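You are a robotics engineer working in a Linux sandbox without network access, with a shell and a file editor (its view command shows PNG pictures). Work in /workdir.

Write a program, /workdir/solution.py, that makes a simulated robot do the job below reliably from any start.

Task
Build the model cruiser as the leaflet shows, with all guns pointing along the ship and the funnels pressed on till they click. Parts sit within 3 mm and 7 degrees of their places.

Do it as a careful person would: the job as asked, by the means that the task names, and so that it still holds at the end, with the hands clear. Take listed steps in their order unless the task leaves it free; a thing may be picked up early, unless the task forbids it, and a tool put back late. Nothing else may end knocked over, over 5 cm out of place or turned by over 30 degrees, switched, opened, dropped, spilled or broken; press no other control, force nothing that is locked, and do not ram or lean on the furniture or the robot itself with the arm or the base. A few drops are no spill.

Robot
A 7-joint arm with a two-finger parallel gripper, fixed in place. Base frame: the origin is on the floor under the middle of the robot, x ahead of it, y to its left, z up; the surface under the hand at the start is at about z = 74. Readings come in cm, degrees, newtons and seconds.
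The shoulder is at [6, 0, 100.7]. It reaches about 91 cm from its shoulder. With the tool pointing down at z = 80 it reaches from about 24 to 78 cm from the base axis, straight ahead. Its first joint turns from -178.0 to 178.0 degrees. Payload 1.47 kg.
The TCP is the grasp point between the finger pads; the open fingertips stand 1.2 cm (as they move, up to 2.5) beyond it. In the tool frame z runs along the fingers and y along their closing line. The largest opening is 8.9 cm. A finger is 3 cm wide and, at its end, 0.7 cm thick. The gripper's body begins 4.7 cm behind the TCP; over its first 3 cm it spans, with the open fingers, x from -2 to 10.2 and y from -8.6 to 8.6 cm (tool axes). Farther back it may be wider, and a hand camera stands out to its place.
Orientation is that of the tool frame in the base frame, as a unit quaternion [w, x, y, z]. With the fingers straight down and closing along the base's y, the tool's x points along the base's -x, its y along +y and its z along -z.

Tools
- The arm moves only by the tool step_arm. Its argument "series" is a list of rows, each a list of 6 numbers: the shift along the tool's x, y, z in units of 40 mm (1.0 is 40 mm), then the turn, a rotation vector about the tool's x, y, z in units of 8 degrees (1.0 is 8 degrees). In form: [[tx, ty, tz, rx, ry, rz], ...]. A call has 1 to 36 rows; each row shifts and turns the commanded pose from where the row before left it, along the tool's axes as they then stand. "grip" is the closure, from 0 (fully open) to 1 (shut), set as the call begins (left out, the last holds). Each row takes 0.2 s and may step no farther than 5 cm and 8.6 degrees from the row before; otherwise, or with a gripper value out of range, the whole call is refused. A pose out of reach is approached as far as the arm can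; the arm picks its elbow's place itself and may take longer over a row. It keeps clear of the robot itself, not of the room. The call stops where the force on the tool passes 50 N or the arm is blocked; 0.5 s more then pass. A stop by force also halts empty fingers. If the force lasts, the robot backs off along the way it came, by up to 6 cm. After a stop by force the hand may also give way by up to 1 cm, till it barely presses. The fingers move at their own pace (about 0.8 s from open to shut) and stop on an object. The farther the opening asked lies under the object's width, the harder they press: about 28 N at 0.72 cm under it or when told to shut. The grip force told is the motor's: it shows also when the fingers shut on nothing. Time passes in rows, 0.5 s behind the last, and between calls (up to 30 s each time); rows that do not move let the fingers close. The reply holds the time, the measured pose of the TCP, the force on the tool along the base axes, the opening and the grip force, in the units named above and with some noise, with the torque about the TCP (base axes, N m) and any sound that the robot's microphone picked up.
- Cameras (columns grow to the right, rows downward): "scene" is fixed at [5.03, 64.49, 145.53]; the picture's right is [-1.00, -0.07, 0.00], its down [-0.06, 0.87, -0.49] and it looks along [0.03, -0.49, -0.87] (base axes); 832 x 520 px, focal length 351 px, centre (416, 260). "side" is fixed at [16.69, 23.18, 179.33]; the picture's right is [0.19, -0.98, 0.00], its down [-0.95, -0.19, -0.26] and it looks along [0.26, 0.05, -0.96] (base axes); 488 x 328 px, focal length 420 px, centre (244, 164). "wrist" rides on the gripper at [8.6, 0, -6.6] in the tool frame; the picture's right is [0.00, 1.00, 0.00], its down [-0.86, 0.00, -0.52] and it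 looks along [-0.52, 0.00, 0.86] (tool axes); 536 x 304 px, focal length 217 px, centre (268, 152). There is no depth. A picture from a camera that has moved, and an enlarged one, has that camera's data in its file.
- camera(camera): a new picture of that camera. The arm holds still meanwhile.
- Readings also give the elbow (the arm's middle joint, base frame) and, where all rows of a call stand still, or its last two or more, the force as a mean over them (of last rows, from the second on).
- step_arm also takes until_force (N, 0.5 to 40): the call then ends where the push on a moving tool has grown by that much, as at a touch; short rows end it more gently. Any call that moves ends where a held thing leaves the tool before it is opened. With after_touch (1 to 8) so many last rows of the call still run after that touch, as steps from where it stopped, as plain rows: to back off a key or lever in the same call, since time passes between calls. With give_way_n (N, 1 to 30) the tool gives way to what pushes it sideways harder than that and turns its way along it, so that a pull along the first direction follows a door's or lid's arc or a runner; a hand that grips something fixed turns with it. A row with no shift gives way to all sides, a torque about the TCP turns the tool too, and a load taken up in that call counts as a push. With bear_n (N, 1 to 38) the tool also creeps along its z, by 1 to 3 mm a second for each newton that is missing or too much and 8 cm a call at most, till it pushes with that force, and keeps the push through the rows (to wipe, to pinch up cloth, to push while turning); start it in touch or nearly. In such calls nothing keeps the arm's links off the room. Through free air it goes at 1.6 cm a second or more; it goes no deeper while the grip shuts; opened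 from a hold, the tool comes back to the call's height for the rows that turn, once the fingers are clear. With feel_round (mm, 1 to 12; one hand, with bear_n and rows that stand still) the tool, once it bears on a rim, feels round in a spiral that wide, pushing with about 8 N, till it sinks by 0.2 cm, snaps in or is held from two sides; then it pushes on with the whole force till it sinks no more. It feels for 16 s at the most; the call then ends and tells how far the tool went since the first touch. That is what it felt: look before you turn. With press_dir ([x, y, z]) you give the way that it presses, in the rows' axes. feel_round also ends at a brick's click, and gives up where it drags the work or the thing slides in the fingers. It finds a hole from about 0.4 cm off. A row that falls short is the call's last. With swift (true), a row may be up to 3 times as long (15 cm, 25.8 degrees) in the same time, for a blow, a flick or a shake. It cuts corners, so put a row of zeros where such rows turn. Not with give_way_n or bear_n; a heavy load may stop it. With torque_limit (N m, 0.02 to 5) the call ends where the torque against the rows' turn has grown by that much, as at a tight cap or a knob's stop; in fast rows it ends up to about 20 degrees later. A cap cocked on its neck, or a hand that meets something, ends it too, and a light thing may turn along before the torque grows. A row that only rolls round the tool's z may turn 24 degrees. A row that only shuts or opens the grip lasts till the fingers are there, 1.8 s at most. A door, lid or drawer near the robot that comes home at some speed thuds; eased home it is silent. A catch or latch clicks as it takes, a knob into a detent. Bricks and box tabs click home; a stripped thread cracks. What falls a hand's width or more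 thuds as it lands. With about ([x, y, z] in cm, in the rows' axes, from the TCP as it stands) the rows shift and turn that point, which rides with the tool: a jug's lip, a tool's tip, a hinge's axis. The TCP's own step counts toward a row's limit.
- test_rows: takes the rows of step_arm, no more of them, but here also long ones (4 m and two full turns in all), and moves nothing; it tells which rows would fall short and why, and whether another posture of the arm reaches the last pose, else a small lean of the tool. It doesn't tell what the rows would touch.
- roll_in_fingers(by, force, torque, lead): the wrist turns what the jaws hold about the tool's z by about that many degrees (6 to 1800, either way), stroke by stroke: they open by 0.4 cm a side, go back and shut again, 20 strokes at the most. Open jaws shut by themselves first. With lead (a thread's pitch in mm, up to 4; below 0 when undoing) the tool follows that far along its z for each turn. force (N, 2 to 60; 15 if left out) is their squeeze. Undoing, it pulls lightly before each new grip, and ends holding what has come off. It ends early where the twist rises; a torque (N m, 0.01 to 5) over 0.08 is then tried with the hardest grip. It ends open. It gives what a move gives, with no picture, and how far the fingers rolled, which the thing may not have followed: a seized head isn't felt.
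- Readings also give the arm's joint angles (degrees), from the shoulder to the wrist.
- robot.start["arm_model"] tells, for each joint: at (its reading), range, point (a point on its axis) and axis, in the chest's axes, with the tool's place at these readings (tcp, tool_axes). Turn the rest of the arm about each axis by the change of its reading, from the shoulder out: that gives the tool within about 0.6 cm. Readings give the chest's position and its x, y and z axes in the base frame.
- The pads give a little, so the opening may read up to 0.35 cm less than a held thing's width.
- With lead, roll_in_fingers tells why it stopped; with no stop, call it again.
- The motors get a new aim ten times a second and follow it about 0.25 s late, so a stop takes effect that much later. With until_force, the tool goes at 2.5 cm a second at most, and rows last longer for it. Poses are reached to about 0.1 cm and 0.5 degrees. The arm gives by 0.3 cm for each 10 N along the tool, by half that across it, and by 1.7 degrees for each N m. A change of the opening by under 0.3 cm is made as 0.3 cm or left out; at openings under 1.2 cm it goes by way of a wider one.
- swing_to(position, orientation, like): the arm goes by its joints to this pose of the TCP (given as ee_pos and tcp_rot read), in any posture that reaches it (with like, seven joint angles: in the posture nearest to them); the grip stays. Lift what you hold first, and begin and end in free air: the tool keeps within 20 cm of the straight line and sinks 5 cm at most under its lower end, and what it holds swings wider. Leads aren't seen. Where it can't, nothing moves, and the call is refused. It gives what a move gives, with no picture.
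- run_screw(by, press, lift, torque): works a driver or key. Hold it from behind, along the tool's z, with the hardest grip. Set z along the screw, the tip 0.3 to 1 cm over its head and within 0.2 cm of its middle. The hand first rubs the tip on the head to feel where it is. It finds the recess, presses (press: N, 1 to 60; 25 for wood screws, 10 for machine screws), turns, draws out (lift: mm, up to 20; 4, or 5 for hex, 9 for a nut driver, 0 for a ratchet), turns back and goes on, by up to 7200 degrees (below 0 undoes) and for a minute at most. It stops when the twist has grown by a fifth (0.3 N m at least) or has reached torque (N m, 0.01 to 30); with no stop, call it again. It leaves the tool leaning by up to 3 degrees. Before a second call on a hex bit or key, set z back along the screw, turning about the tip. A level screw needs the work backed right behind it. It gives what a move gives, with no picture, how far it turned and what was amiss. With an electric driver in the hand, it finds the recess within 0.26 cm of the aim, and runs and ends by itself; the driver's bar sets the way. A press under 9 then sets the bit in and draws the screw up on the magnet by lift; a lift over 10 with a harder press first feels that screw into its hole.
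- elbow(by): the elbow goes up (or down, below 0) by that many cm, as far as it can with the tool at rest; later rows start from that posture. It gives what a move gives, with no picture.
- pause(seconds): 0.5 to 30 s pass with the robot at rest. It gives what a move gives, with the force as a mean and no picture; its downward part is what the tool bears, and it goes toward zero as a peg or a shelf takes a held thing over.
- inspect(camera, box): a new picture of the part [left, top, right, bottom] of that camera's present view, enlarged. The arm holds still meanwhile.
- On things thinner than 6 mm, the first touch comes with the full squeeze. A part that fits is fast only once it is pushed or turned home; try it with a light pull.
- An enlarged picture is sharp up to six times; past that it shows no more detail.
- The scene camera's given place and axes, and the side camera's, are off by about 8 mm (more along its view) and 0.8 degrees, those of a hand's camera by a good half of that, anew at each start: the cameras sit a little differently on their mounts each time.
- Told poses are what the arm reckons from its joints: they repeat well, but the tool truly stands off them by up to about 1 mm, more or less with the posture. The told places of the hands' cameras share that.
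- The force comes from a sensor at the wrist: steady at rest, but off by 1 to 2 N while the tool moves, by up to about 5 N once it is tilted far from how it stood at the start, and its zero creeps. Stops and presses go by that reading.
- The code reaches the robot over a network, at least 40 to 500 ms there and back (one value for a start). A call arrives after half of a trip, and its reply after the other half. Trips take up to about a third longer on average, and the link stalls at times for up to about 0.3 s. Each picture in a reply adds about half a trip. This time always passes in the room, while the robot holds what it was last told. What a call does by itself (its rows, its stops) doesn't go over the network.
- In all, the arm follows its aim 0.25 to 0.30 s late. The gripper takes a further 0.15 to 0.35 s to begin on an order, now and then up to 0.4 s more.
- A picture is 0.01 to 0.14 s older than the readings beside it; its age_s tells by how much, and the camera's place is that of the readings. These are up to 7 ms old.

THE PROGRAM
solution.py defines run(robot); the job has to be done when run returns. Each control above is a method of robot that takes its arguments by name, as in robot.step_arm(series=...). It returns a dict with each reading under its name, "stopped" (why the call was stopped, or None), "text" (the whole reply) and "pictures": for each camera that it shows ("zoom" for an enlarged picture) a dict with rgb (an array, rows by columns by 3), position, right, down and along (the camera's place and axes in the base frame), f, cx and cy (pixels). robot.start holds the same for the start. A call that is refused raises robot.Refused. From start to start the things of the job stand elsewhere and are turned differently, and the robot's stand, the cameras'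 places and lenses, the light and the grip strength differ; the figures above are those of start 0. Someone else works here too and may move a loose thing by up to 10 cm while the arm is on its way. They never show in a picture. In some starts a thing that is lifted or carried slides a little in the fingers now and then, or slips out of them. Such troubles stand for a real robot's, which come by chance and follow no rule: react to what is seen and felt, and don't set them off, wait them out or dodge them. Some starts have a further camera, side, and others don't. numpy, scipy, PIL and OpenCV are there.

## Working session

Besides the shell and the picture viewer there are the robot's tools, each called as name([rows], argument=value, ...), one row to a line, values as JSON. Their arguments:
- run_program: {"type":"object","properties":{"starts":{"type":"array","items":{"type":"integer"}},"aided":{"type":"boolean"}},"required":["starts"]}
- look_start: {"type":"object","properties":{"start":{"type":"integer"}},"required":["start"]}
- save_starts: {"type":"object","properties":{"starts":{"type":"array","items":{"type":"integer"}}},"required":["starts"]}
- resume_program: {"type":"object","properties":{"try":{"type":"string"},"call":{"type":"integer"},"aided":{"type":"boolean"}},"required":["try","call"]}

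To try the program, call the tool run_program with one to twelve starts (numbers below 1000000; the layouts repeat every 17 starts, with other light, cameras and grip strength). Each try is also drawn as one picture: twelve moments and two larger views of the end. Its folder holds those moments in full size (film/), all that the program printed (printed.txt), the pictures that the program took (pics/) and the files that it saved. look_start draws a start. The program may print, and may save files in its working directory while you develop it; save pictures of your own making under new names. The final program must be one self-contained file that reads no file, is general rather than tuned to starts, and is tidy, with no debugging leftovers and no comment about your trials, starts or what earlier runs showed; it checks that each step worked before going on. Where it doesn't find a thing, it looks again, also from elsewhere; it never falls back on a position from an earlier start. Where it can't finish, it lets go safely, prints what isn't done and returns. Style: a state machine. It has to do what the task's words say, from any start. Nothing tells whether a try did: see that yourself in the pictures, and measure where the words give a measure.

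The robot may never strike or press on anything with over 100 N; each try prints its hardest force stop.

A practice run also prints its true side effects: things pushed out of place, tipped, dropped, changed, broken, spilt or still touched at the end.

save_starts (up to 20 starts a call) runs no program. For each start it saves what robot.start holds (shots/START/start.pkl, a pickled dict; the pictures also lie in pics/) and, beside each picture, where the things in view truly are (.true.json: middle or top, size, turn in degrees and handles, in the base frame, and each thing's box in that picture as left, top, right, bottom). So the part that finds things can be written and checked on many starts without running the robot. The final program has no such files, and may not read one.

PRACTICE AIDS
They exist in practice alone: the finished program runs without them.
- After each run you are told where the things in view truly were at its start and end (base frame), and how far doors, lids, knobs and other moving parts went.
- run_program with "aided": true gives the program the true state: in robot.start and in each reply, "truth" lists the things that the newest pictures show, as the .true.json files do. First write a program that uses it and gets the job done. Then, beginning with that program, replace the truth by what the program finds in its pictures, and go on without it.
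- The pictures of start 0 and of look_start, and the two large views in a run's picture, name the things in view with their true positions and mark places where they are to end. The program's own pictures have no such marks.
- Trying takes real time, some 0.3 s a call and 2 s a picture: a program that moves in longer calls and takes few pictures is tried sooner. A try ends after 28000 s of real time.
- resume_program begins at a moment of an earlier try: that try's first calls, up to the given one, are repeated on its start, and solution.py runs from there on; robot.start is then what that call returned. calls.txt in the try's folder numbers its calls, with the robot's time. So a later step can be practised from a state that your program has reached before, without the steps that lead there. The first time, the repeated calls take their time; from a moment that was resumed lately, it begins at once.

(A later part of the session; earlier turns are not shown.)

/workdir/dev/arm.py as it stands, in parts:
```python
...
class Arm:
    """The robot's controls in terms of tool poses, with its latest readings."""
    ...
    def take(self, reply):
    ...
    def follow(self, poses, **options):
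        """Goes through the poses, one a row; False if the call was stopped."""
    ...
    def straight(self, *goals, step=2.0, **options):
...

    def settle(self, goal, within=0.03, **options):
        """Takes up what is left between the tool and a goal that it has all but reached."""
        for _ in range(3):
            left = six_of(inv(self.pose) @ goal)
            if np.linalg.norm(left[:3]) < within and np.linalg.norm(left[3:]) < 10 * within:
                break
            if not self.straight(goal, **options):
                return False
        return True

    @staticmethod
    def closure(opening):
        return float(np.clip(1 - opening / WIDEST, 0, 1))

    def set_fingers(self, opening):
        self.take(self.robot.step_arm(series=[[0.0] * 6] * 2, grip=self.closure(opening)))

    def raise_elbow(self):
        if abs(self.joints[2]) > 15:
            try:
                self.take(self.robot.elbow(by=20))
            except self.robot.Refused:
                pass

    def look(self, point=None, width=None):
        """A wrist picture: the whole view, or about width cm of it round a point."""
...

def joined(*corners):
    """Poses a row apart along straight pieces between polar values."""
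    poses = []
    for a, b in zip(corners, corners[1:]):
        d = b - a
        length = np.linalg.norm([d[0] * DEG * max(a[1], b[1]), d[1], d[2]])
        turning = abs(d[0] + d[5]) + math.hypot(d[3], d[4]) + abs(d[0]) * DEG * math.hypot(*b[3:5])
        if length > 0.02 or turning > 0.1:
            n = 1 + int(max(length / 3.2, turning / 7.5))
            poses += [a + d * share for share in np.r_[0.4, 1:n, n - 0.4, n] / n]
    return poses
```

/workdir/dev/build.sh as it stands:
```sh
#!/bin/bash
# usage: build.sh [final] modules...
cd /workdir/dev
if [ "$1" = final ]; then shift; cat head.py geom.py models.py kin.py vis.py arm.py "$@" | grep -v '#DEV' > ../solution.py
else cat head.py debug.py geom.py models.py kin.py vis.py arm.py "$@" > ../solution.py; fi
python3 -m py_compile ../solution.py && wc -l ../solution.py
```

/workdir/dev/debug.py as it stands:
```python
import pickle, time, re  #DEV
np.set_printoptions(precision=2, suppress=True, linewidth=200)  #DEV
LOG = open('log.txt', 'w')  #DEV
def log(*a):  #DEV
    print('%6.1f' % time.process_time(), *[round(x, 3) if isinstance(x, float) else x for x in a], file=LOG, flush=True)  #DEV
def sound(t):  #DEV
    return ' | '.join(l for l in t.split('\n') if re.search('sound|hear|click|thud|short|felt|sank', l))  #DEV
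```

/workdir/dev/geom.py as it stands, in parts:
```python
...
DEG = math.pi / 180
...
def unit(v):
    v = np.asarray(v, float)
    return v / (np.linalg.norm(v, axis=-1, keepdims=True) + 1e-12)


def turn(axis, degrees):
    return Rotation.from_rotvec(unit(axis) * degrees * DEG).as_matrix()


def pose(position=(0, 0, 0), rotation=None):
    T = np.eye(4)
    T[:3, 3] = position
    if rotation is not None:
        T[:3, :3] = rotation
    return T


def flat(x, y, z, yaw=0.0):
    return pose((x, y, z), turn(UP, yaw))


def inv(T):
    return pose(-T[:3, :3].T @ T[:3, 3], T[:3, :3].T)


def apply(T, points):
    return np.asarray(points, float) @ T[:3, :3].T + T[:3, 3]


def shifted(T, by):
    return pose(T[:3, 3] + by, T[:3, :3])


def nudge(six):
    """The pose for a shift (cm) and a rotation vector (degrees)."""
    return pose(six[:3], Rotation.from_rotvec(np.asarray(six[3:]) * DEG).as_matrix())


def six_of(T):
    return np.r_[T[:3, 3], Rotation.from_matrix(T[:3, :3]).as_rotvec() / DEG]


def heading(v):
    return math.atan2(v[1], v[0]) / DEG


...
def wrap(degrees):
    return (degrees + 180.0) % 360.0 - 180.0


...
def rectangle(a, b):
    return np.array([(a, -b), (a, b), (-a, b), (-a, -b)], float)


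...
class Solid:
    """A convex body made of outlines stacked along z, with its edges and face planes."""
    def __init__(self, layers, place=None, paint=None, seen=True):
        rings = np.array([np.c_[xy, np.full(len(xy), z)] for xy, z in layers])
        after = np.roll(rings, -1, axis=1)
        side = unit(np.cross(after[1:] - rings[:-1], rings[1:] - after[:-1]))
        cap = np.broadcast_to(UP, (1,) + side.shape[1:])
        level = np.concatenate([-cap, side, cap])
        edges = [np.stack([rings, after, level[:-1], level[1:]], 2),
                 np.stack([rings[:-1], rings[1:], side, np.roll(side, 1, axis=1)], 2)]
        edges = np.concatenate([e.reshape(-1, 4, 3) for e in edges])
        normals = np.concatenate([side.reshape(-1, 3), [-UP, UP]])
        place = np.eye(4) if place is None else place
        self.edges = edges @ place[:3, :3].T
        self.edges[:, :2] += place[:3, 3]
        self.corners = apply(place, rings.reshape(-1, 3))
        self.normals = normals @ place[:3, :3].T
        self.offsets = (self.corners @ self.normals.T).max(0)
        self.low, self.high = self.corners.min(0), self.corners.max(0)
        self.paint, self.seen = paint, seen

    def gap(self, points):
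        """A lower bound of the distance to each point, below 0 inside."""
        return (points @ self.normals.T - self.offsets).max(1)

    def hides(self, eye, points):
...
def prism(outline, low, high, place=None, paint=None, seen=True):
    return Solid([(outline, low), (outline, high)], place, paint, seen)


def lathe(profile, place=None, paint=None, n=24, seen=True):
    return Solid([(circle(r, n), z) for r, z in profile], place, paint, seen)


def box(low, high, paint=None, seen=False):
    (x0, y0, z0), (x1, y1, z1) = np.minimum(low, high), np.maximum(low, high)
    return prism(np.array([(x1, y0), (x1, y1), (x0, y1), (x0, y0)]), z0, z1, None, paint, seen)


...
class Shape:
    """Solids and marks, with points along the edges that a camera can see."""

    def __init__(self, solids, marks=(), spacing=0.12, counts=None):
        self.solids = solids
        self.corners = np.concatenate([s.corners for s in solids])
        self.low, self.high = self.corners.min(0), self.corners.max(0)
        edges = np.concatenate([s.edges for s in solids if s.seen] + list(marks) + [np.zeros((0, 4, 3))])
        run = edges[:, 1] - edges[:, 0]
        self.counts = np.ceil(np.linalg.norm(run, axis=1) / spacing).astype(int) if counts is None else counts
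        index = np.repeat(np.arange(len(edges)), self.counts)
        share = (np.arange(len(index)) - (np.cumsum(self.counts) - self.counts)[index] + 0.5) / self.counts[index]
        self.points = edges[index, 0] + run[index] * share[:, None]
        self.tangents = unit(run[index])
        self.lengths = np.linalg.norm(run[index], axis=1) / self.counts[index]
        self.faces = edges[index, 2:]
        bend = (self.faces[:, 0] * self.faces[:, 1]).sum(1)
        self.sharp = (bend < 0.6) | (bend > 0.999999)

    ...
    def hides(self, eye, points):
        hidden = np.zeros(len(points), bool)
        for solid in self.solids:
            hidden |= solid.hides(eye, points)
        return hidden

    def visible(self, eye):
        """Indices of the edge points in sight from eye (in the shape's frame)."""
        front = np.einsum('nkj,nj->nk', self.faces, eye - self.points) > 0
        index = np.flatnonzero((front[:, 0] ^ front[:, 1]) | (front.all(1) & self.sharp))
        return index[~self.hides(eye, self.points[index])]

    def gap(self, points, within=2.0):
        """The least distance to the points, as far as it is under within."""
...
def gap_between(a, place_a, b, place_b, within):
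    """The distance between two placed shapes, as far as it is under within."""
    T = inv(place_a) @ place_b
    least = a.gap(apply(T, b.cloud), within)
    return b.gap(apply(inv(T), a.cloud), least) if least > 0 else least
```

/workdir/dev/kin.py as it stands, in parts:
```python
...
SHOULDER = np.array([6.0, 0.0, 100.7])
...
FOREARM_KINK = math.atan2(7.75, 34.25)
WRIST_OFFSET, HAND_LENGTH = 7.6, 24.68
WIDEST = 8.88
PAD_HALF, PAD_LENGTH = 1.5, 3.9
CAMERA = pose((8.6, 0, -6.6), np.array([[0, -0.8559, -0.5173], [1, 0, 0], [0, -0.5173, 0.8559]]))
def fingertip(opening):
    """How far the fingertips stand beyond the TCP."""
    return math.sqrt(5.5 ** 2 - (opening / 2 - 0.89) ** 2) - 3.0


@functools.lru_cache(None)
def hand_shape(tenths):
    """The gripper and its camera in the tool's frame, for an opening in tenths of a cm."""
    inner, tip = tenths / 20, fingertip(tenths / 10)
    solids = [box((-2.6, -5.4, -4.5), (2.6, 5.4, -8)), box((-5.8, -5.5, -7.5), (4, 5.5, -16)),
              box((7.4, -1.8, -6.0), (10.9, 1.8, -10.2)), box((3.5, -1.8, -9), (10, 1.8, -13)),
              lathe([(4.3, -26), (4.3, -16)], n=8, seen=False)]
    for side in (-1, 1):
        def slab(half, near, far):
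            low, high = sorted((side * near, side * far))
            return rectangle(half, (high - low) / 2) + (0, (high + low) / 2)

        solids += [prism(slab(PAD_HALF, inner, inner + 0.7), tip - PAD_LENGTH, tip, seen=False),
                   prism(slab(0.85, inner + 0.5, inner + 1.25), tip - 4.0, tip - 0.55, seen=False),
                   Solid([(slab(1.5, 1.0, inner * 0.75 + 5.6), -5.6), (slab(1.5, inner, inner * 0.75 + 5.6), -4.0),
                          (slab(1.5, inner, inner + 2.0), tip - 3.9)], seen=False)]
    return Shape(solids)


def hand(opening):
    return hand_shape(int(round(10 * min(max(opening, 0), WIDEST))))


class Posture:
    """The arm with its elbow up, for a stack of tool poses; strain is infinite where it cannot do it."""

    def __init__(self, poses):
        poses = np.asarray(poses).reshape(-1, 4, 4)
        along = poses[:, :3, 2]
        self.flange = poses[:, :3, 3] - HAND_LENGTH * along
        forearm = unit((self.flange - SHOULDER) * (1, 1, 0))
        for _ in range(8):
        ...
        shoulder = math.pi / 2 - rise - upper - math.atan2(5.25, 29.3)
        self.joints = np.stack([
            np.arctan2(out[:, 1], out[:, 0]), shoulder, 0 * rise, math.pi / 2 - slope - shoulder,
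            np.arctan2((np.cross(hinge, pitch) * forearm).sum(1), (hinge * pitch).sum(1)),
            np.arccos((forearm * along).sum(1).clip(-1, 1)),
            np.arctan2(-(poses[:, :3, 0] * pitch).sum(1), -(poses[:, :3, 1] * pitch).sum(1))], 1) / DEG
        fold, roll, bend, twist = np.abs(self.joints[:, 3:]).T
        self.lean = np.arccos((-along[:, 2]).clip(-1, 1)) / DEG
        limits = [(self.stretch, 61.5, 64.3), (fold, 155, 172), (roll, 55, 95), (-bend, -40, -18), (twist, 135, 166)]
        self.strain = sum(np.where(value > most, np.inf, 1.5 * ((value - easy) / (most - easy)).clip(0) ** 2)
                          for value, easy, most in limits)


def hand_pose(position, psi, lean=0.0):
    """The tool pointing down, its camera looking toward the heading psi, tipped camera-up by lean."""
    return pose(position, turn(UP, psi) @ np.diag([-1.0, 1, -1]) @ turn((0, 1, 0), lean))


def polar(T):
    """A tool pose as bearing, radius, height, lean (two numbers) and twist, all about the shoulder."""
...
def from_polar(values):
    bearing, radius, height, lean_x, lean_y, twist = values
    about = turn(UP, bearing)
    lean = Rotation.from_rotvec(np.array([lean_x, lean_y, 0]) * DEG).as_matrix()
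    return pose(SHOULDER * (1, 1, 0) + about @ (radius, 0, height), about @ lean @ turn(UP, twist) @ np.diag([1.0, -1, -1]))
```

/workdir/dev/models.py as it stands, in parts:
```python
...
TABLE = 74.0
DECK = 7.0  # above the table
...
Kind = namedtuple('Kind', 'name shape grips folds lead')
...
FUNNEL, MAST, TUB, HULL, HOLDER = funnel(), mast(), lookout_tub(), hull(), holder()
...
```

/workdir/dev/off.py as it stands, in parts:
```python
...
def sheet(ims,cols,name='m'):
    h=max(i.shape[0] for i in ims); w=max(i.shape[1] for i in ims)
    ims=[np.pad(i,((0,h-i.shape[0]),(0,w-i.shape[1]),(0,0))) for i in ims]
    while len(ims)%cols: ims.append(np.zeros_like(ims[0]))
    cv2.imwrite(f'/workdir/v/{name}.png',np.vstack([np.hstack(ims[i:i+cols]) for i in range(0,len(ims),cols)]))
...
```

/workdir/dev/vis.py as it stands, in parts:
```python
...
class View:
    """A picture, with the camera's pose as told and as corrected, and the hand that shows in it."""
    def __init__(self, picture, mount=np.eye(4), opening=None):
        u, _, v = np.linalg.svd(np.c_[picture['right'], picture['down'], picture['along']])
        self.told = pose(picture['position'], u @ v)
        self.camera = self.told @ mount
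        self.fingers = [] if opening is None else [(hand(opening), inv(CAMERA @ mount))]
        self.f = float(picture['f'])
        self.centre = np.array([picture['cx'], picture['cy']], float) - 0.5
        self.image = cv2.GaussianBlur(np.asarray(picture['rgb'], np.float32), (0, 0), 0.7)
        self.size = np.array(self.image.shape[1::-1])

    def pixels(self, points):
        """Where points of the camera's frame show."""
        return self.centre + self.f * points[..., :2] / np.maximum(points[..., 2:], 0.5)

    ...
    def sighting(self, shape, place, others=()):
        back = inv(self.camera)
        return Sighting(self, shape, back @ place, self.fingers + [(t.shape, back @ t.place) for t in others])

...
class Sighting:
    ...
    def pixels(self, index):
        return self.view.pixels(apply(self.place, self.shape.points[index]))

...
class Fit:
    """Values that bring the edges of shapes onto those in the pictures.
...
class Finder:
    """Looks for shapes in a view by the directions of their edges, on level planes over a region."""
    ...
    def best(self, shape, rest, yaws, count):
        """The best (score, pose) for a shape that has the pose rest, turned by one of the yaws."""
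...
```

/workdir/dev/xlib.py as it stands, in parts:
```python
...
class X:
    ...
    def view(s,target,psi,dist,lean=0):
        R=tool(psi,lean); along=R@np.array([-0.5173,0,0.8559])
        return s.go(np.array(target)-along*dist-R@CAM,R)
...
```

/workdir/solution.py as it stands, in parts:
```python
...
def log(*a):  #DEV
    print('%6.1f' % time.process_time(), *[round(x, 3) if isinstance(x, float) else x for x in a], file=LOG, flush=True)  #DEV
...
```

run_program(starts=[1])

```text
start 1: the program ran to its end; ended at 34 s after 38 calls; force stops 0; side effects: none; picture: runs/012_start1/film.png
truly, at the start (base frame, cm): cruiser hull middle [46.4, 63.5, 78.3], turned -48.0 degrees; small turret middle [25.5, 50.3, 74.7], turned 36.0 degrees; small turret middle [15.9, 52.3, 74.7], turned -85.0 degrees; small turret middle [70.4, 42.5, 74.7], turned 159.0 degrees; small turret middle [67.0, 29.5, 74.7], turned -130.0 degrees; twin turret middle [16.0, 68.4, 74.8], turned -43.0 degrees; lifeboat middle [30.0, 45.5, 74.7], turned -84.0 degrees; twin turret middle [53.3, 37.3, 74.8], turned 102.0 degrees; lifeboat middle [39.2, 41.4, 74.7], turned 128.0 degrees; deckhouse middle [42.1, 51.8, 75.4], turned -36.0 degrees; bridge middle [10.9, 64.6, 75.0], turned -79.0 degrees; wheelhouse middle [21.9, 53.8, 74.9], turned 21.0 degrees; mast middle [59.9, 31.2, 80.5], turned -45.0 degrees; lookout tub middle [18.3, 59.4, 74.6], turned 61.0 degrees; mast middle [63.3, 34.6, 80.5], turned -45.0 degrees; lookout tub middle [22.2, 63.3, 74.6], turned -99.0 degrees
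truly, at the end (base frame, cm): cruiser hull middle [46.4, 63.5, 78.3], turned -48.0 degrees; small turret middle [25.5, 50.3, 74.7], turned 36.0 degrees; small turret middle [15.9, 52.3, 74.7], turned -85.0 degrees; small turret middle [70.4, 42.5, 74.7], turned 159.0 degrees; small turret middle [67.0, 29.5, 74.7], turned -130.0 degrees; twin turret middle [16.0, 68.4, 74.8], turned -43.0 degrees; lifeboat middle [30.0, 45.5, 74.7], turned -84.0 degrees; twin turret middle [53.3, 37.3, 74.8], turned 102.0 degrees; lifeboat middle [39.2, 41.4, 74.7], turned 128.0 degrees; deckhouse middle [42.1, 51.8, 75.4], turned -36.0 degrees; bridge middle [10.9, 64.6, 75.0], turned -79.0 degrees; wheelhouse middle [21.9, 53.8, 74.9], turned 21.0 degrees; mast middle [59.9, 31.2, 80.5], turned -45.0 degrees; lookout tub middle [18.3, 59.4, 74.6], turned 61.0 degrees; mast middle [63.3, 34.6, 80.5], turned -45.0 degrees; lookout tub middle [22.2, 63.3, 74.6], turned -99.0 degrees
```

```bash
cd /workdir && grep X runs/012_start1/log.txt | cut -c9-215
```

```text
 [0.23 0.   0.   0.   0.   0.  ] -> [ 0.21  0.04  0.08  0.26  0.02 -0.08] [ 48.4  35.9  -4.9  68.2   3.   76.2 -91.4]
 [0.23 0.   0.   0.   0.   0.  ] -> [ 0.42  0.    0.08  0.11 -0.04 -0.08] [ 48.5  35.7  -4.9  68.4   3.   76.1 -91.2]
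 [0.23 0.   0.   0.   0.   0.  ] -> [ 0.66 -0.06  0.03  0.11 -0.04 -0.08] [ 48.7  35.6  -4.8  68.5   2.9  76.1 -91. ]
 [0.23 0.   0.   0.   0.   0.  ] -> [ 0.91  0.02  0.05  0.26  0.02 -0.08] [ 48.9  35.8  -4.8  68.2   2.9  76.2 -90.8]
 [0.23 0.   0.   0.   0.   0.  ] -> [ 1.1  -0.03  0.03  0.11 -0.04 -0.08] [ 49.   35.7  -4.7  68.4   2.9  76.1 -90.6]
 [0.23 0.   0.   0.   0.   0.  ] -> [ 1.34  0.01  0.07  0.26  0.02 -0.08] [ 49.2  35.9  -4.6  68.1   2.8  76.3 -90.3]
 [ 0.   -0.23  0.    0.    0.    0.  ] -> [ 1.39 -0.21  0.06  0.26  0.02 -0.08] [ 49.3  35.2  -4.6  69.2   2.8  75.8 -90.3]
 [ 0.   -0.23  0.    0.    0.    0.  ] -> [ 1.33 -0.42  0.01  0.11 -0.04 -0.08] [ 49.3  34.7  -4.6  70.    2.8  75.5 -90.3]
 [ 0.   -0.23  0.    0.    0.    0.  ] -> [ 1.36 -0.71  0.08  0.26  0.02 -0.08] [ 49.3  34.   -4.6  71.1   2.7  75.1 -90.3]
 [ 0.   -0.23  0.    0.    0.    0.  ] -> [ 1.32 -0.88  0.02  0.11 -0.04 -0.08] [ 49.3  33.5  -4.6  71.9   2.7  74.8 -90.3]
 [ 0.   -0.23  0.    0.    0.    0.  ] -> [ 1.39 -1.14  0.07  0.26  0.02 -0.08] [ 49.4  32.8  -4.6  73.    2.6  74.4 -90.2]
 [ 0.   -0.23  0.    0.    0.    0.  ] -> [ 1.34 -1.34  0.04  0.11 -0.04 -0.08] [ 49.4  32.3  -4.6  73.8   2.6  74.1 -90.3]
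 [0.02 0.   0.   0.   0.   0.  ] -> [ 1.38 -1.36  0.05  0.26  0.02 -0.08] [ 49.4  32.3  -4.5  73.8   2.5  74.1 -90.2]
 [0.02 0.   0.   0.   0.   0.  ] -> [ 1.39 -1.36  0.05  0.26  0.02 -0.08] [ 49.3  32.3  -4.4  73.8   2.5  74.2 -90.2]
 [0.02 0.   0.   0.   0.   0.  ] -> [ 1.45 -1.36  0.05  0.26  0.02 -0.08] [ 49.3  32.3  -4.4  73.8   2.5  74.1 -90.1]
 [0.02 0.   0.   0.   0.   0.  ] -> [ 1.44 -1.35  0.07  0.26  0.02 -0.08] [ 49.3  32.3  -4.3  73.8   2.5  74.2 -90.1]
 [0.02 0.   0.   0.   0.   0.  ] -> [ 1.48 -1.35  0.06  0.26  0.02 -0.08] [ 49.3  32.3  -4.3  73.8   2.4  74.1 -90. ]
 [0.  0.  0.  0.  0.  1.3] -> [ 1.46 -1.34  0.07  0.26  0.02  1.41] [ 49.4  32.4  -4.5  73.7   2.5  74.1 -88.7]
 [0.  0.  0.  0.  0.  1.3] -> [ 1.46 -1.34  0.07  0.15  0.06  2.39] [ 49.5  32.4  -4.6  73.7   2.6  74.1 -87.7]
 [0.  0.  0.  0.  0.  1.3] -> [ 1.46 -1.35  0.08  0.26  0.02  4.03] [ 49.6  32.4  -4.8  73.8   2.7  74.2 -86.1]
 [0.  0.  0.  0.  0.  1.3] -> [ 1.45 -1.34  0.08  0.26  0.02  5.05] [ 49.7  32.4  -5.   73.8   2.8  74.2 -85.2]
 [0.02 0.   0.   0.   0.   0.  ] -> [ 1.55 -1.36  0.06  0.19  0.17  5.05] [ 49.7  32.3  -4.8  73.8   2.8  74.1 -85.1]
 [0.02 0.   0.   0.   0.   0.  ] -> [ 1.49 -1.36  0.07  0.19  0.17  5.05] [ 49.6  32.3  -4.8  73.9   2.7  74.1 -85.1]
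 [0.02 0.   0.   0.   0.   0.  ] -> [ 1.48 -1.35  0.    0.19  0.17  5.05] [ 49.6  32.3  -4.7  73.7   2.7  74.2 -85.1]
 [0.02 0.   0.   0.   0.   0.  ] -> [ 1.61 -1.37 -0.01  0.26  0.02  5.05] [ 49.6  32.2  -4.6  73.8   2.6  74.2 -84.9]
 [0.02 0.   0.   0.   0.   0.  ] -> [ 1.6  -1.38  0.    0.26  0.02  5.05] [ 49.6  32.2  -4.6  73.8   2.6  74.2 -85. ]
 [0.02 0.   0.   0.   0.   0.  ] -> [ 1.6  -1.38 -0.01  0.26  0.02  5.05] [ 49.6  32.2  -4.6  73.8   2.6  74.2 -85. ]
 [0.02 0.   0.   0.   0.   0.  ] -> [ 1.6  -1.38 -0.01  0.26  0.02  5.05] [ 49.6  32.2  -4.6  73.8   2.6  74.2 -85. ]
 [0.02 0.   0.   0.   0.   0.  ] -> [ 1.6  -1.38 -0.01  0.26  0.02  5.05] [ 49.6  32.2  -4.6  73.8   2.6  74.2 -85. ]
 [0.02 0.   0.   0.   0.   0.  ] -> [ 1.6  -1.38  0.    0.26  0.02  5.05] [ 49.6  32.2  -4.6  73.8   2.6  74.2 -85. ]
 [0.02 0.   0.   0.   0.   0.  ] -> [ 1.68 -1.42 -0.03  0.11 -0.04  5.05] [ 51.4  32.2  -7.   73.9   3.9  74.2 -85.6]
 [0.02 0.   0.   0.   0.   0.  ] -> [ 1.69 -1.43  0.    0.15  0.06  4.95] [ 51.4  32.3  -7.   74.    3.9  74.2 -85.6]
 [0.02 0.   0.   0.   0.   0.  ] -> [ 1.69 -1.43 -0.01  0.15  0.06  4.95] [ 51.4  32.3  -7.   73.9   3.9  74.2 -85.6]
 [0.02 0.   0.   0.   0.   0.  ] -> [ 1.69 -1.43  0.    0.15  0.06  4.95] [ 51.4  32.3  -7.   73.9   3.9  74.2 -85.6]
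 [0.02 0.   0.   0.   0.   0.  ] -> [ 1.7  -1.33  0.02  0.15  0.06  4.95] [ 51.4  32.5  -7.   73.5   4.   74.4 -85.6]
 [0.02 0.   0.   0.   0.   0.  ] -> [ 1.82 -1.34  0.    0.15  0.06  4.95] [ 51.4  32.5  -6.9  73.6   3.9  74.3 -85.5]
 [0.02 0.   0.   0.   0.   0.  ] -> [ 1.81 -1.35 -0.01  0.15  0.06  4.95] [ 51.4  32.5  -7.   73.6   3.9  74.3 -85.5]
```

```bash
cd /workdir
cat > /tmp/a.py <<'E'
exec(open('/workdir/dev/off.py').read())
ims=[]
for s in (0,1,2,3):
    fs=sorted(glob.glob(f'runs/009_start{s}/pics/*.png')); fs=[f for f in fs if '000_' not in f]
    ims+=[cv2.imread(fs[i]) for i in (0,1,3)]
sheet(ims,3)
E
python3 /tmp/a.py
```

```text
(no output)
```

View /workdir/v/m.png

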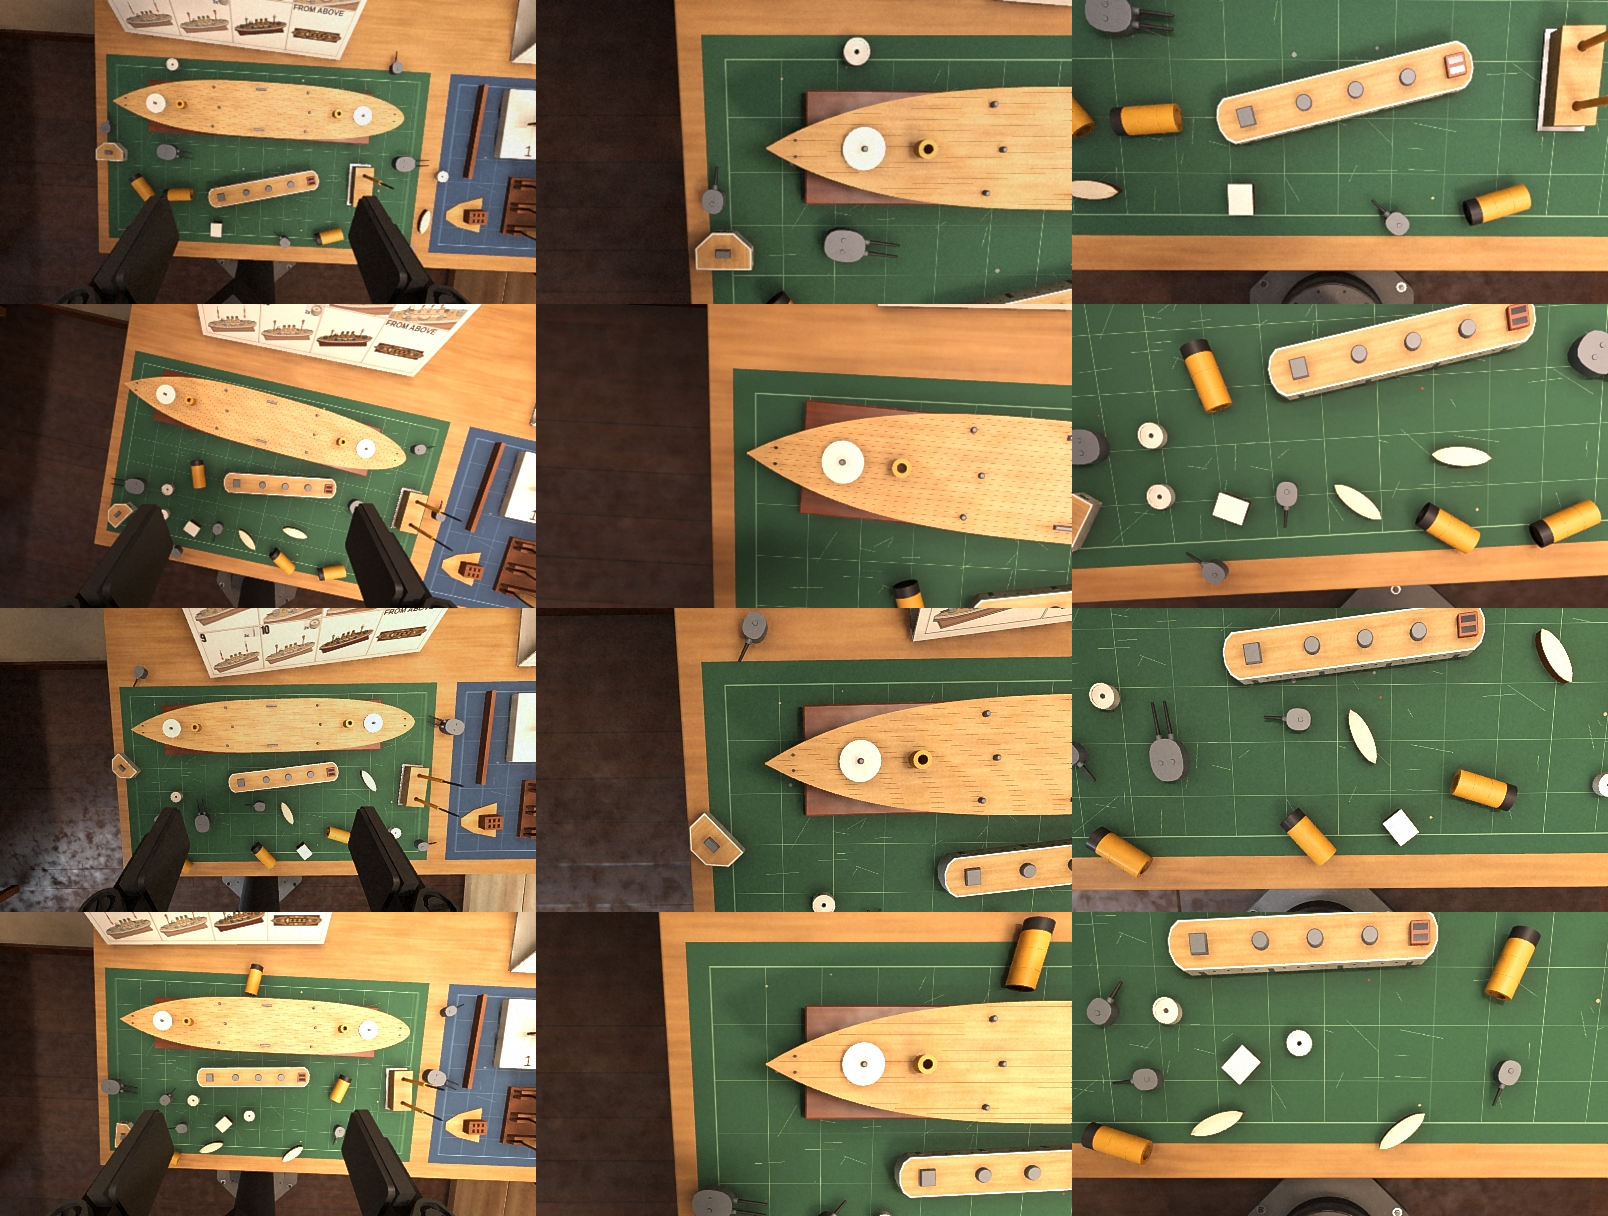

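```bash
cd /workdir && python3 - <<'E'
s=open('dev/kin.py').read()
a=s.index('@functools.lru_cache'); b=s.index('class Posture')
s=s[:a]+'''@functools.lru_cache(None)
def hand_shape(tenths, whole):
    inner, tip = tenths / 20, fingertip(tenths / 10)
    solids = [box((-2.6, -5.4, -4.5), (2.6, 5.4, -8)), box((-5.8, -5.5, -7.5), (4, 5.5, -16)),
              box((7.4, -1.8, -6.0), (10.9, 1.8, -10.2)), box((3.5, -1.8, -9), (10, 1.8, -13)),
              lathe([(4.3, -26), (4.3, -16)], n=8, seen=False)] if whole else []
    for side in (-1, 1):
        def slab(half, near, far):
            return rectangle(half, (far - near) / 2) + (0, side * (far + near) / 2)

        link = 0.75 * inner + 5.6
        solids += [prism(slab(PAD_HALF, inner, inner + 0.7), tip - PAD_LENGTH, tip, seen=False),
                   prism(slab(0.85, inner + 0.5, inner + 1.25), tip - 4.0, tip - 0.55, seen=False),
                   Solid([(slab(1.5, inner, link), -5.6), (slab(1.5, inner, link), -4.0),
                          (slab(1.5, inner, inner + 2.0), tip - 3.9)], seen=False)]
    return Shape(solids)


def hand(opening, whole=True):
    """The gripper with its camera, or the fingers alone, in the tool's frame."""
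    return hand_shape(int(round(10 * min(max(opening, 0), WIDEST))), whole)


'''+s[b:]
open('dev/kin.py','w').write(s)
s=open('dev/vis.py').read()
s=s.replace("(hand(opening), inv(CAMERA @ mount))","(hand(opening, False), inv(CAMERA @ mount))")
open('dev/vis.py','w').write(s)
E
cat > /tmp/a.py <<'E'
exec(open('/workdir/dev/off.py').read())
ims=[]
for s in (0,7,11,15,2,6):
    st=pickle.load(open(f'shots/{s}/start.pkl','rb')); ims.append(st['pictures']['scene']['rgb'][:,:,::-1])
sheet(ims,2)
E
python3 /tmp/a.py
```

```text
(no output)
```

View /workdir/v/m.png

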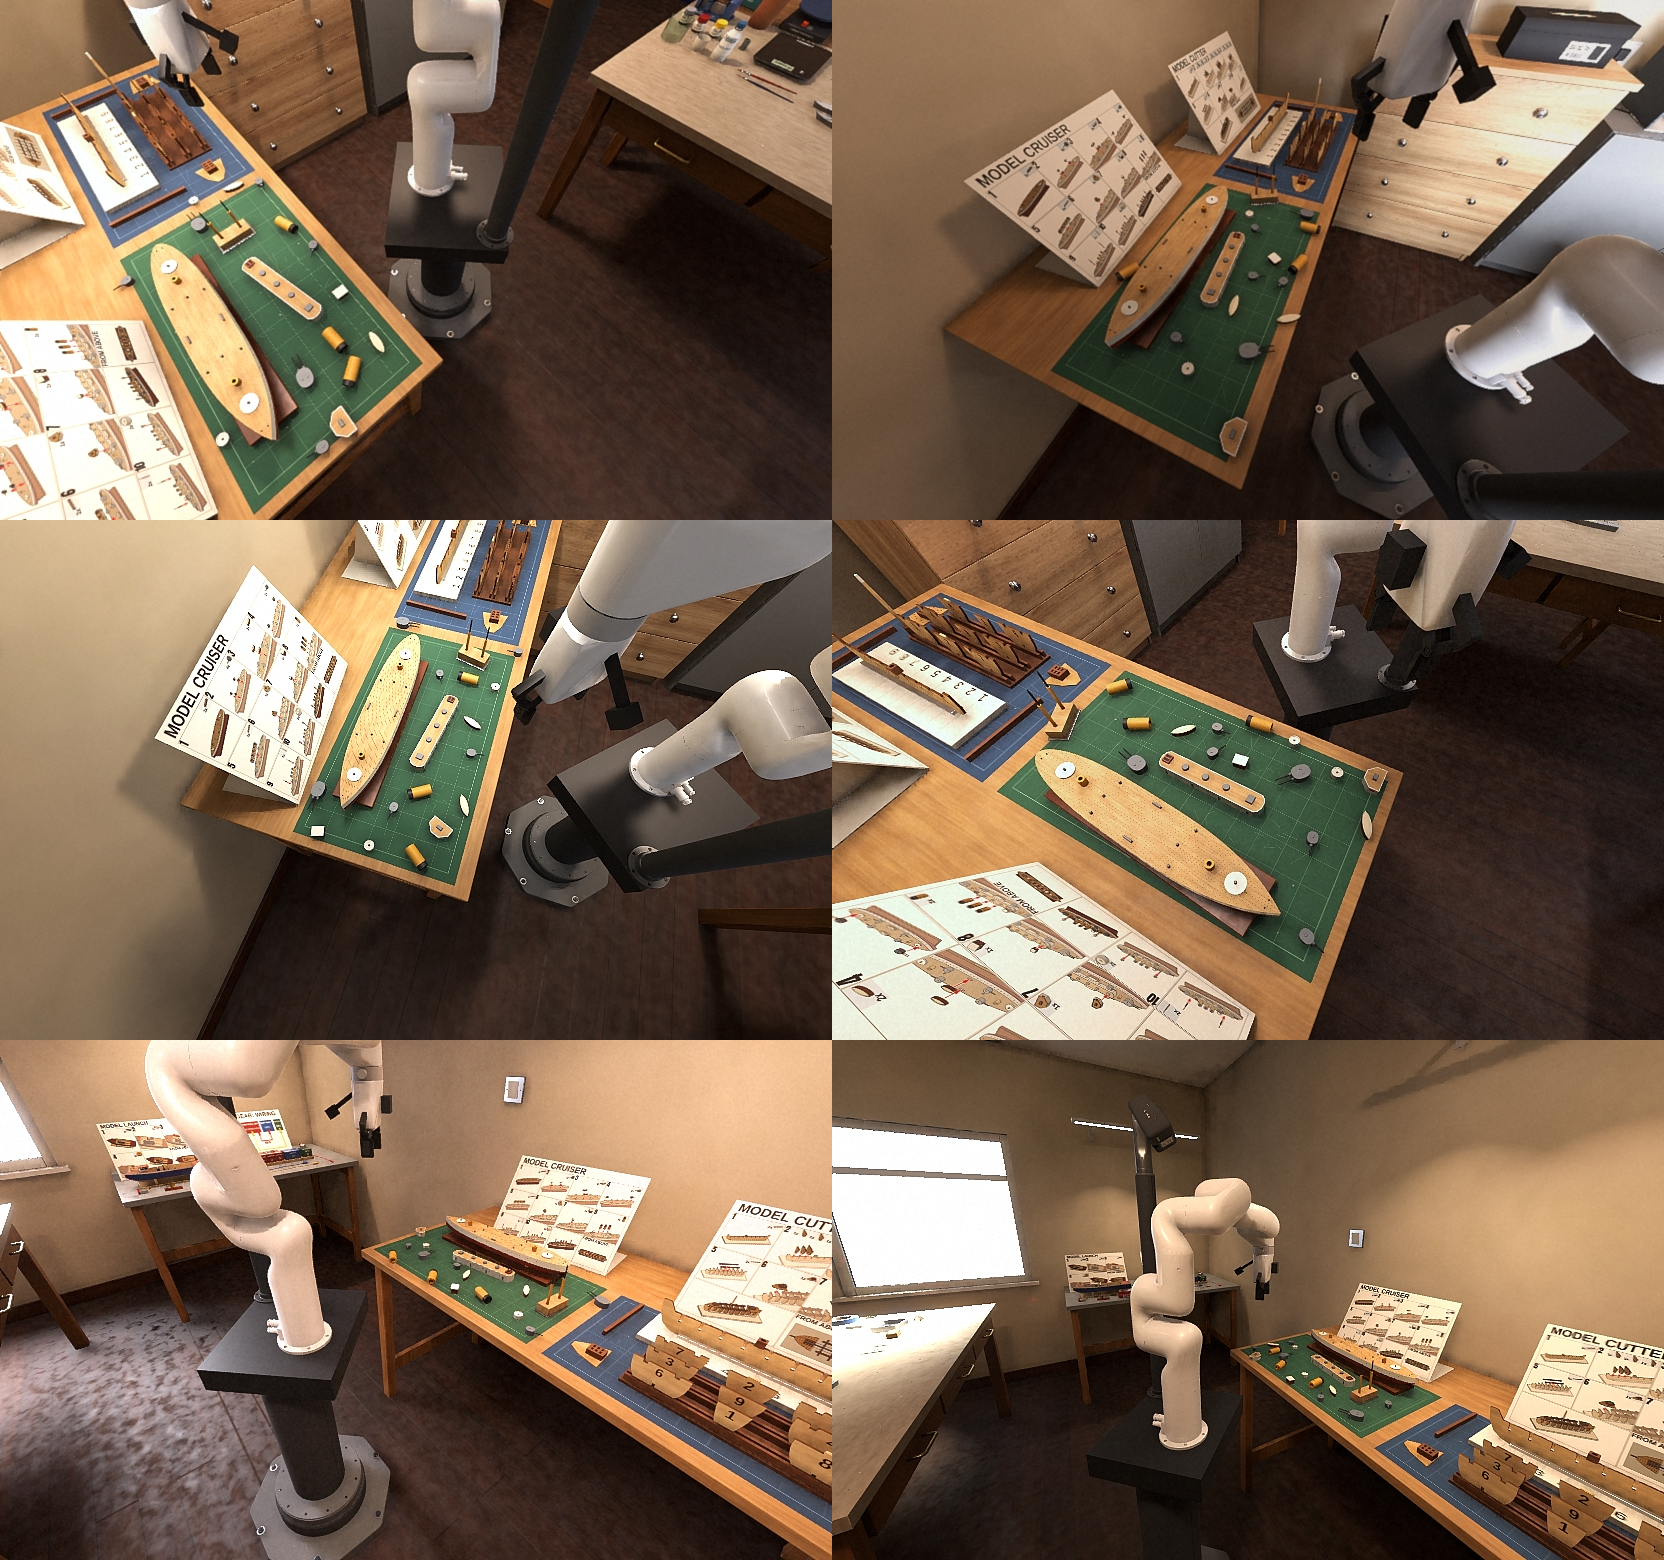

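```bash
cd /workdir && cat > /tmp/a.py <<'E'
exec(open('/workdir/dev/off.py').read())
from scipy.optimize import least_squares
for s,c in ((7,[(262,287),(349,181),(282,90),(133,181)]),(11,[(298,283),(347,139),(253,46),(155,220)]),(2,[(494,204),(606,235),(650,137),(522,116)])):
    v=View(pickle.load(open(f'shots/{s}/start.pkl','rb'))['pictures']['scene'])
    def r(p):
        T=flat(p[0],p[1],74,p[2])@pose((0,0,0),turn((1,0,0),-p[3]))
        return (v.pixels(apply(inv(v.told)@T,[(-p[4]/2,0,0),(p[4]/2,0,0),(p[4]/2,0,p[5]),(-p[4]/2,0,p[5])]))-c).ravel()
    o=least_squares(r,[60,60,-45,30,43,31]); print(o.x,o.fun.round(1))
E
python3 /tmp/a.py
```

```text
[ 67.917  55.445 -42.525  29.099  42.135  29.259] [ 0.4 -1.6 -0.1  1.2  0.4 -0.8 -0.6  1.1]
[ 56.835  64.51  -37.571  33.435  44.054  29.403] [ 0.   0.5 -0.1 -0.2 -0.   0.2  0.1 -0.3]
[ 70.862  43.714 -31.812  26.691  37.469  29.475] [-0.2 -1.4  1.3  1.7 -1.5 -0.6  0.5  0.2]
```

```bash
cd /workdir && python3 - <<'E'
s=open('dev/geom.py').read()
s=s.replace('''        self.low, self.high = self.corners.min(0), self.corners.max(0)
        edges = np.concatenate([s.edges for s in solids if s.seen]''','''        self.low, self.high = self.corners.min(0), self.corners.max(0)
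        self.middle = (self.low + self.high) / 2
        self.radius = np.linalg.norm(self.corners - self.middle, axis=1).max()
        edges = np.concatenate([s.edges for s in solids if s.seen]''')
s=s.replace('''        hidden = np.zeros(len(points), bool)
        for solid in self.solids:
            hidden |= solid.hides(eye, points)
        return hidden
''','''        hidden = np.zeros(len(points), bool)
        if (np.linalg.norm(np.cross(unit(points - eye), self.middle - eye), axis=1) < self.radius).any():
            for solid in self.solids:
                hidden |= solid.hides(eye, points)
        return hidden
''')
s=s.replace("def __init__(self, solids, marks=(), spacing=0.12, counts=None):","def __init__(self, solids, marks=(), spacing=0.12):")
s=s.replace("self.counts = np.ceil(np.linalg.norm(run, axis=1) / spacing).astype(int) if counts is None else counts","counts = np.ceil(np.linalg.norm(run, axis=1) / spacing).astype(int)")
s=s.replace("self.counts","counts")
s=s.replace('''def six_of(T):''','''def moved(T, pivot, six):
    """A pose turned about a point and then shifted, both in the outer frame's axes."""
    return shifted(nudge(six) @ shifted(T, -pivot), pivot)


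def six_of(T):''')
open('dev/geom.py','w').write(s)
s=open('dev/arm.py').read()
a=s.index('    def settle'); b=s.index('    @staticmethod')
s=s[:a]+'''    def shift(self, by, step=2.0, **options):
        """A plain shift in whole millimetres of the base's axes, which is as fine as the arm steps."""
        return self.straight(shifted(self.pose, np.round(by, 1)), step=step, **options)

'''+s[b:]
s=s.replace('''    def raise_elbow(self):
        if abs(self.joints[2]) > 15:
            try:
                self.take(self.robot.elbow(by=20))
            except self.robot.Refused:
                pass
''','''    def polar(self):
        values = polar(self.pose)
        values[5] = wrap(values[5] + self.joints[6]) - self.joints[6]
        return values

    def straighten(self):
        """Brings the elbow back up where it has drifted aside; the hand has to be in free air."""
        posture = Posture(self.pose)
        if abs(self.joints[2]) > 15 and np.isfinite(posture.strain[0]):
            x, y, z, w = Rotation.from_matrix(self.pose[:3, :3]).as_quat()
            try:
                self.take(self.robot.swing_to(position=self.pose[:3, 3].tolist(), orientation=[w, x, y, z],
                                              like=posture.joints[0].tolist()))
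            except self.robot.Refused:
                pass
''')
a=s.index('def joined')
s=s[:a]+'''def joined(a, b):
    """Tool poses a row apart between two polar poses, drawn in where they would lie out of reach."""
    d = b - a
    length = np.linalg.norm([d[0] * DEG * max(a[1], b[1]), d[1], d[2]])
    turning = abs(d[0] + d[5]) + math.hypot(d[3], d[4]) + abs(d[0]) * DEG * math.hypot(*b[3:5])
    if length < 0.02 and turning < 0.1:
        return []
    n = 1 + int(max(length / 3.2, turning / 7.5))
    shares = np.unique(np.r_[0.4, 1:n, n - 0.4, n]) / n
    return [from_polar(values) for values in drawn_in(a + d * shares[:, None])]


def drawn_in(values):
    values = np.array(values, float).reshape(-1, 6)
    for _ in range(3):
        values[:, 1] -= 1.1 * (Posture([from_polar(v) for v in values]).stretch - FULL_STRETCH).clip(0)
    return values


'''
open('dev/arm.py','w').write(s)
s=open('dev/kin.py').read()
s=s.replace("WRIST_OFFSET, HAND_LENGTH","FULL_STRETCH = 64.4\nWRIST_OFFSET, HAND_LENGTH",1).replace("(self.stretch, 61.5, 64.3)","(self.stretch, 61.5, FULL_STRETCH)")
open('dev/kin.py','w').write(s)
E
cat > dev/bench.py <<'E'
# ---------------------------------------------------------------- the bench

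class Thing:
    """Something on the table; a part that has been put in its place knows its seat."""

    def __init__(self, kind, place):
        self.kind, self.shape, self.place, self.seat = kind, kind.shape, place, None

    @property
    def middle(self):
        return apply(self.place, self.shape.middle)


def obstacle(place, *solids):
    return Thing(Kind('obstacle', Shape(solids), [], 1, 0), place)


class Bench:
    """The things as they were last seen, and the room that they leave for the arm."""

    def __init__(self, things=()):
        self.things = list(things)

    def without(self, *things):
        return Bench(t for t in self.things if t not in things)

    def clearance(self, tool, opening, load=None, within=1.5):
        """The least gap round the hand, its load (a shape and its pose in the hand) and the arm."""
        bodies = [(hand(opening), tool)] + ([(load[0], tool @ load[1])] if load else [])
        least = min([within] + [apply(place, shape.corners)[:, 2].min() - TABLE for shape, place in bodies])
        if not self.things:
            return least
        middles = np.array([t.middle for t in self.things])
        radii = np.array([t.shape.radius for t in self.things])
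        for shape, place in bodies:
            local = apply(inv(place), middles)
            apart = np.linalg.norm(local - local.clip(shape.low, shape.high), axis=1) - radii
            for k in np.argsort(apart):
                if least <= 0 or apart[k] > least:
                    break
                least = gap_between(shape, place, self.things[k].shape, self.things[k].place, least)
        return least

    def arm_clear(self, tools):
        """Whether the wrist and the forearm keep off the table and all things, for each tool pose."""
        arm = Posture(tools)
        shares = np.linspace(0, 0.8, 7)[:, None, None]
        balls = np.concatenate([[arm.flange], arm.wrist + shares * (arm.elbow - arm.wrist)])
        lowest = balls[..., 2].min(0) - LINK_RADIUS
        clear = lowest > TABLE + 2
        for thing in self.things:
            if thing.middle[2] + thing.shape.radius > lowest.min():
                local = apply(inv(thing.place), balls.reshape(-1, 3))
                gaps = np.min([solid.gap(local) for solid in thing.shape.solids], 0)
                clear &= gaps.reshape(len(balls), -1).min(0) > LINK_RADIUS
        return clear

    def route(self, start, goal, opening, load=None):
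        """Tool poses from one polar pose to another: up, across as low as is safe, and down."""
        def clear(poses, margin):
            return not poses or (self.arm_clear(poses).all() and
                                 all(self.clearance(T, opening, load, margin) >= margin for T in poses))

        ends = [self.clearance(from_polar(end), opening, load) for end in (start, goal)]
        short = np.abs(goal - start) @ (1, 1, 0, 0.2, 0.2, 0.2) < 5
        for lift in (0, 1.5, 3, 5, 7.5, 10, 13, 17, 22, 28):
            for inward in (0, 8) if lift > 3 else (0,):
                high = np.array([start, goal]) - (0, inward, 0, 0, 0, 0)
                high[:, 2] = max(start[2], goal[2]) + lift
                high = drawn_in(high)
                legs = joined(start, high[0]), joined(*high), joined(high[1], goal)
                margins = min(0.8 * ends[0] - 0.05, 0.6), min(0.8 * min(ends), 1.5) if short else 1.5, min(0.8 * ends[1], 0.6)
                if all(clear(legs[k], margins[k]) for k in (1, 2, 0)):
                    return legs[0] + legs[1] + legs[2]
        return None

    def in_view(self, thing, tool, opening):
        """The share of a thing's edges that the hand's camera would have in sight from a tool pose."""
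        camera = tool @ CAMERA
        points = thing.shape.points[thing.shape.visible(apply(inv(thing.place), camera[:3, 3]))]
        points = apply(thing.place, points[::1 + len(points) // 60])
        seen = apply(inv(camera), points)
        shown = (np.abs(seen[:, :2]) < seen[:, 2:] * (1.15, 0.66)).all(1)
        for shape, place in [(hand(opening, False), tool)] + [(t.shape, t.place) for t in self.things if t is not thing]:
            shown &= ~shape.hides(apply(inv(place), camera[:3, 3]), apply(inv(place), points))
        return shown.mean()

    def viewpoint(self, point, distance, twist, lean, opening=WIDEST, thing=None):
        """A free tool pose whose camera looks at the point, as near to this twist and lean as may be."""
        poses, costs = [], []
        for a, b in itertools.product(range(-165, 166, 15), (-15, 0, 10, 20, 30)):
            T = hand_pose((0, 0, 0), heading(point - SHOULDER) + 180 + a, b)
            camera = T @ CAMERA
            poses.append(shifted(T, point - distance * unit(camera[:3, 2] - 0.15 * camera[:3, 1]) - camera[:3, 3]))
            costs.append(abs(a - twist) / 30 + abs(b - lean) / 10)
        costs = costs + Posture(poses).strain + np.where(self.arm_clear(poses), 0, np.inf)
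        for k in np.argsort(costs)[:np.isfinite(costs).sum()]:
            if self.clearance(poses[k], opening) >= 1.5 and (not thing or self.in_view(thing, poses[k], opening) > 0.7):
                return poses[k]
        return None

    def fit(self, thing, views, spread, reaches):
        """Fits a thing to the views; spread is (sideways, up, tilt, turn). The fit's place is its pose."""
        others = [t for t in self.things if t is not thing]
        place, pivot = thing.place, thing.middle
        sideways, up, tilt, spin = spread
        fit = Fit(lambda values: [view.sighting(thing.shape, moved(place, pivot, values), others) for view in views],
                  (sideways, sideways, up, tilt, tilt, spin), reaches)
        fit.place = moved(place, pivot, fit.values)
        return fit


E
sed -i 's/^WIDEST = 8.88/LINK_RADIUS = 6.0\nWIDEST = 8.88/' dev/kin.py
cat > dev/e2.py <<'E'
def run(robot):
    arm = Arm(robot); t0=time.time(); bench = Bench()
    def go(T):
        P = bench.route(arm.polar(), polar(T), arm.opening); arm.follow(P); log('want', T[:3,3], Posture(T).joints.round(), Posture(T).strain, Posture(T).stretch)
    G = []
    for n, p in robot.start['pictures'].items():
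        G += Finder(View(p, opening=8.8 if n == 'wrist' else None), np.eye(4), (-30, -100), (120, 110), 2.0).best(HULL.shape, pose((0, 0, TABLE + DECK)), range(0, 360, 3), 1)
    H = max(G, key=lambda g: g[0])[1]
    go(bench.viewpoint(H[:3, 3] - (0, 0, DECK), 46, 0, 20)); arm.straighten()
    v = arm.look()
    sc, H = Finder(v, np.eye(4), (-30, -100), (120, 110), 2.0).best(HULL.shape, pose((0, 0, TABLE + DECK)), range(0, 360, 3), 1)[0]
    hull = Thing(HULL, H); bench.things.append(hull)
    F = bench.fit(hull, [v], (1, .01, .01, 2), [1.2, .6, .4]); H = hull.place = F.place; log(sc, F.match, six_of(H))
    for x, y in ((-20, 0), (-20, -20), (2, -20), (24, -20), (24, 0), (2, 0)):
        p = apply(H, (x, y, -DECK))
        go(bench.viewpoint(p, 41, wrap(heading(H[:, 1]) - heading(p - SHOULDER)), 20)); arm.look(p, 51)
    arm.straighten()
    for x, tw in ((-13, -110), (13, -110), (13, 110), (-13, 110)):
        p = apply(H, (x, 0, 0))
        go(bench.viewpoint(p, 24, tw, 0)); arm.look(p, 28)
E
dev/build.sh bench.py e2.py
```

```text
900 ../solution.py
```

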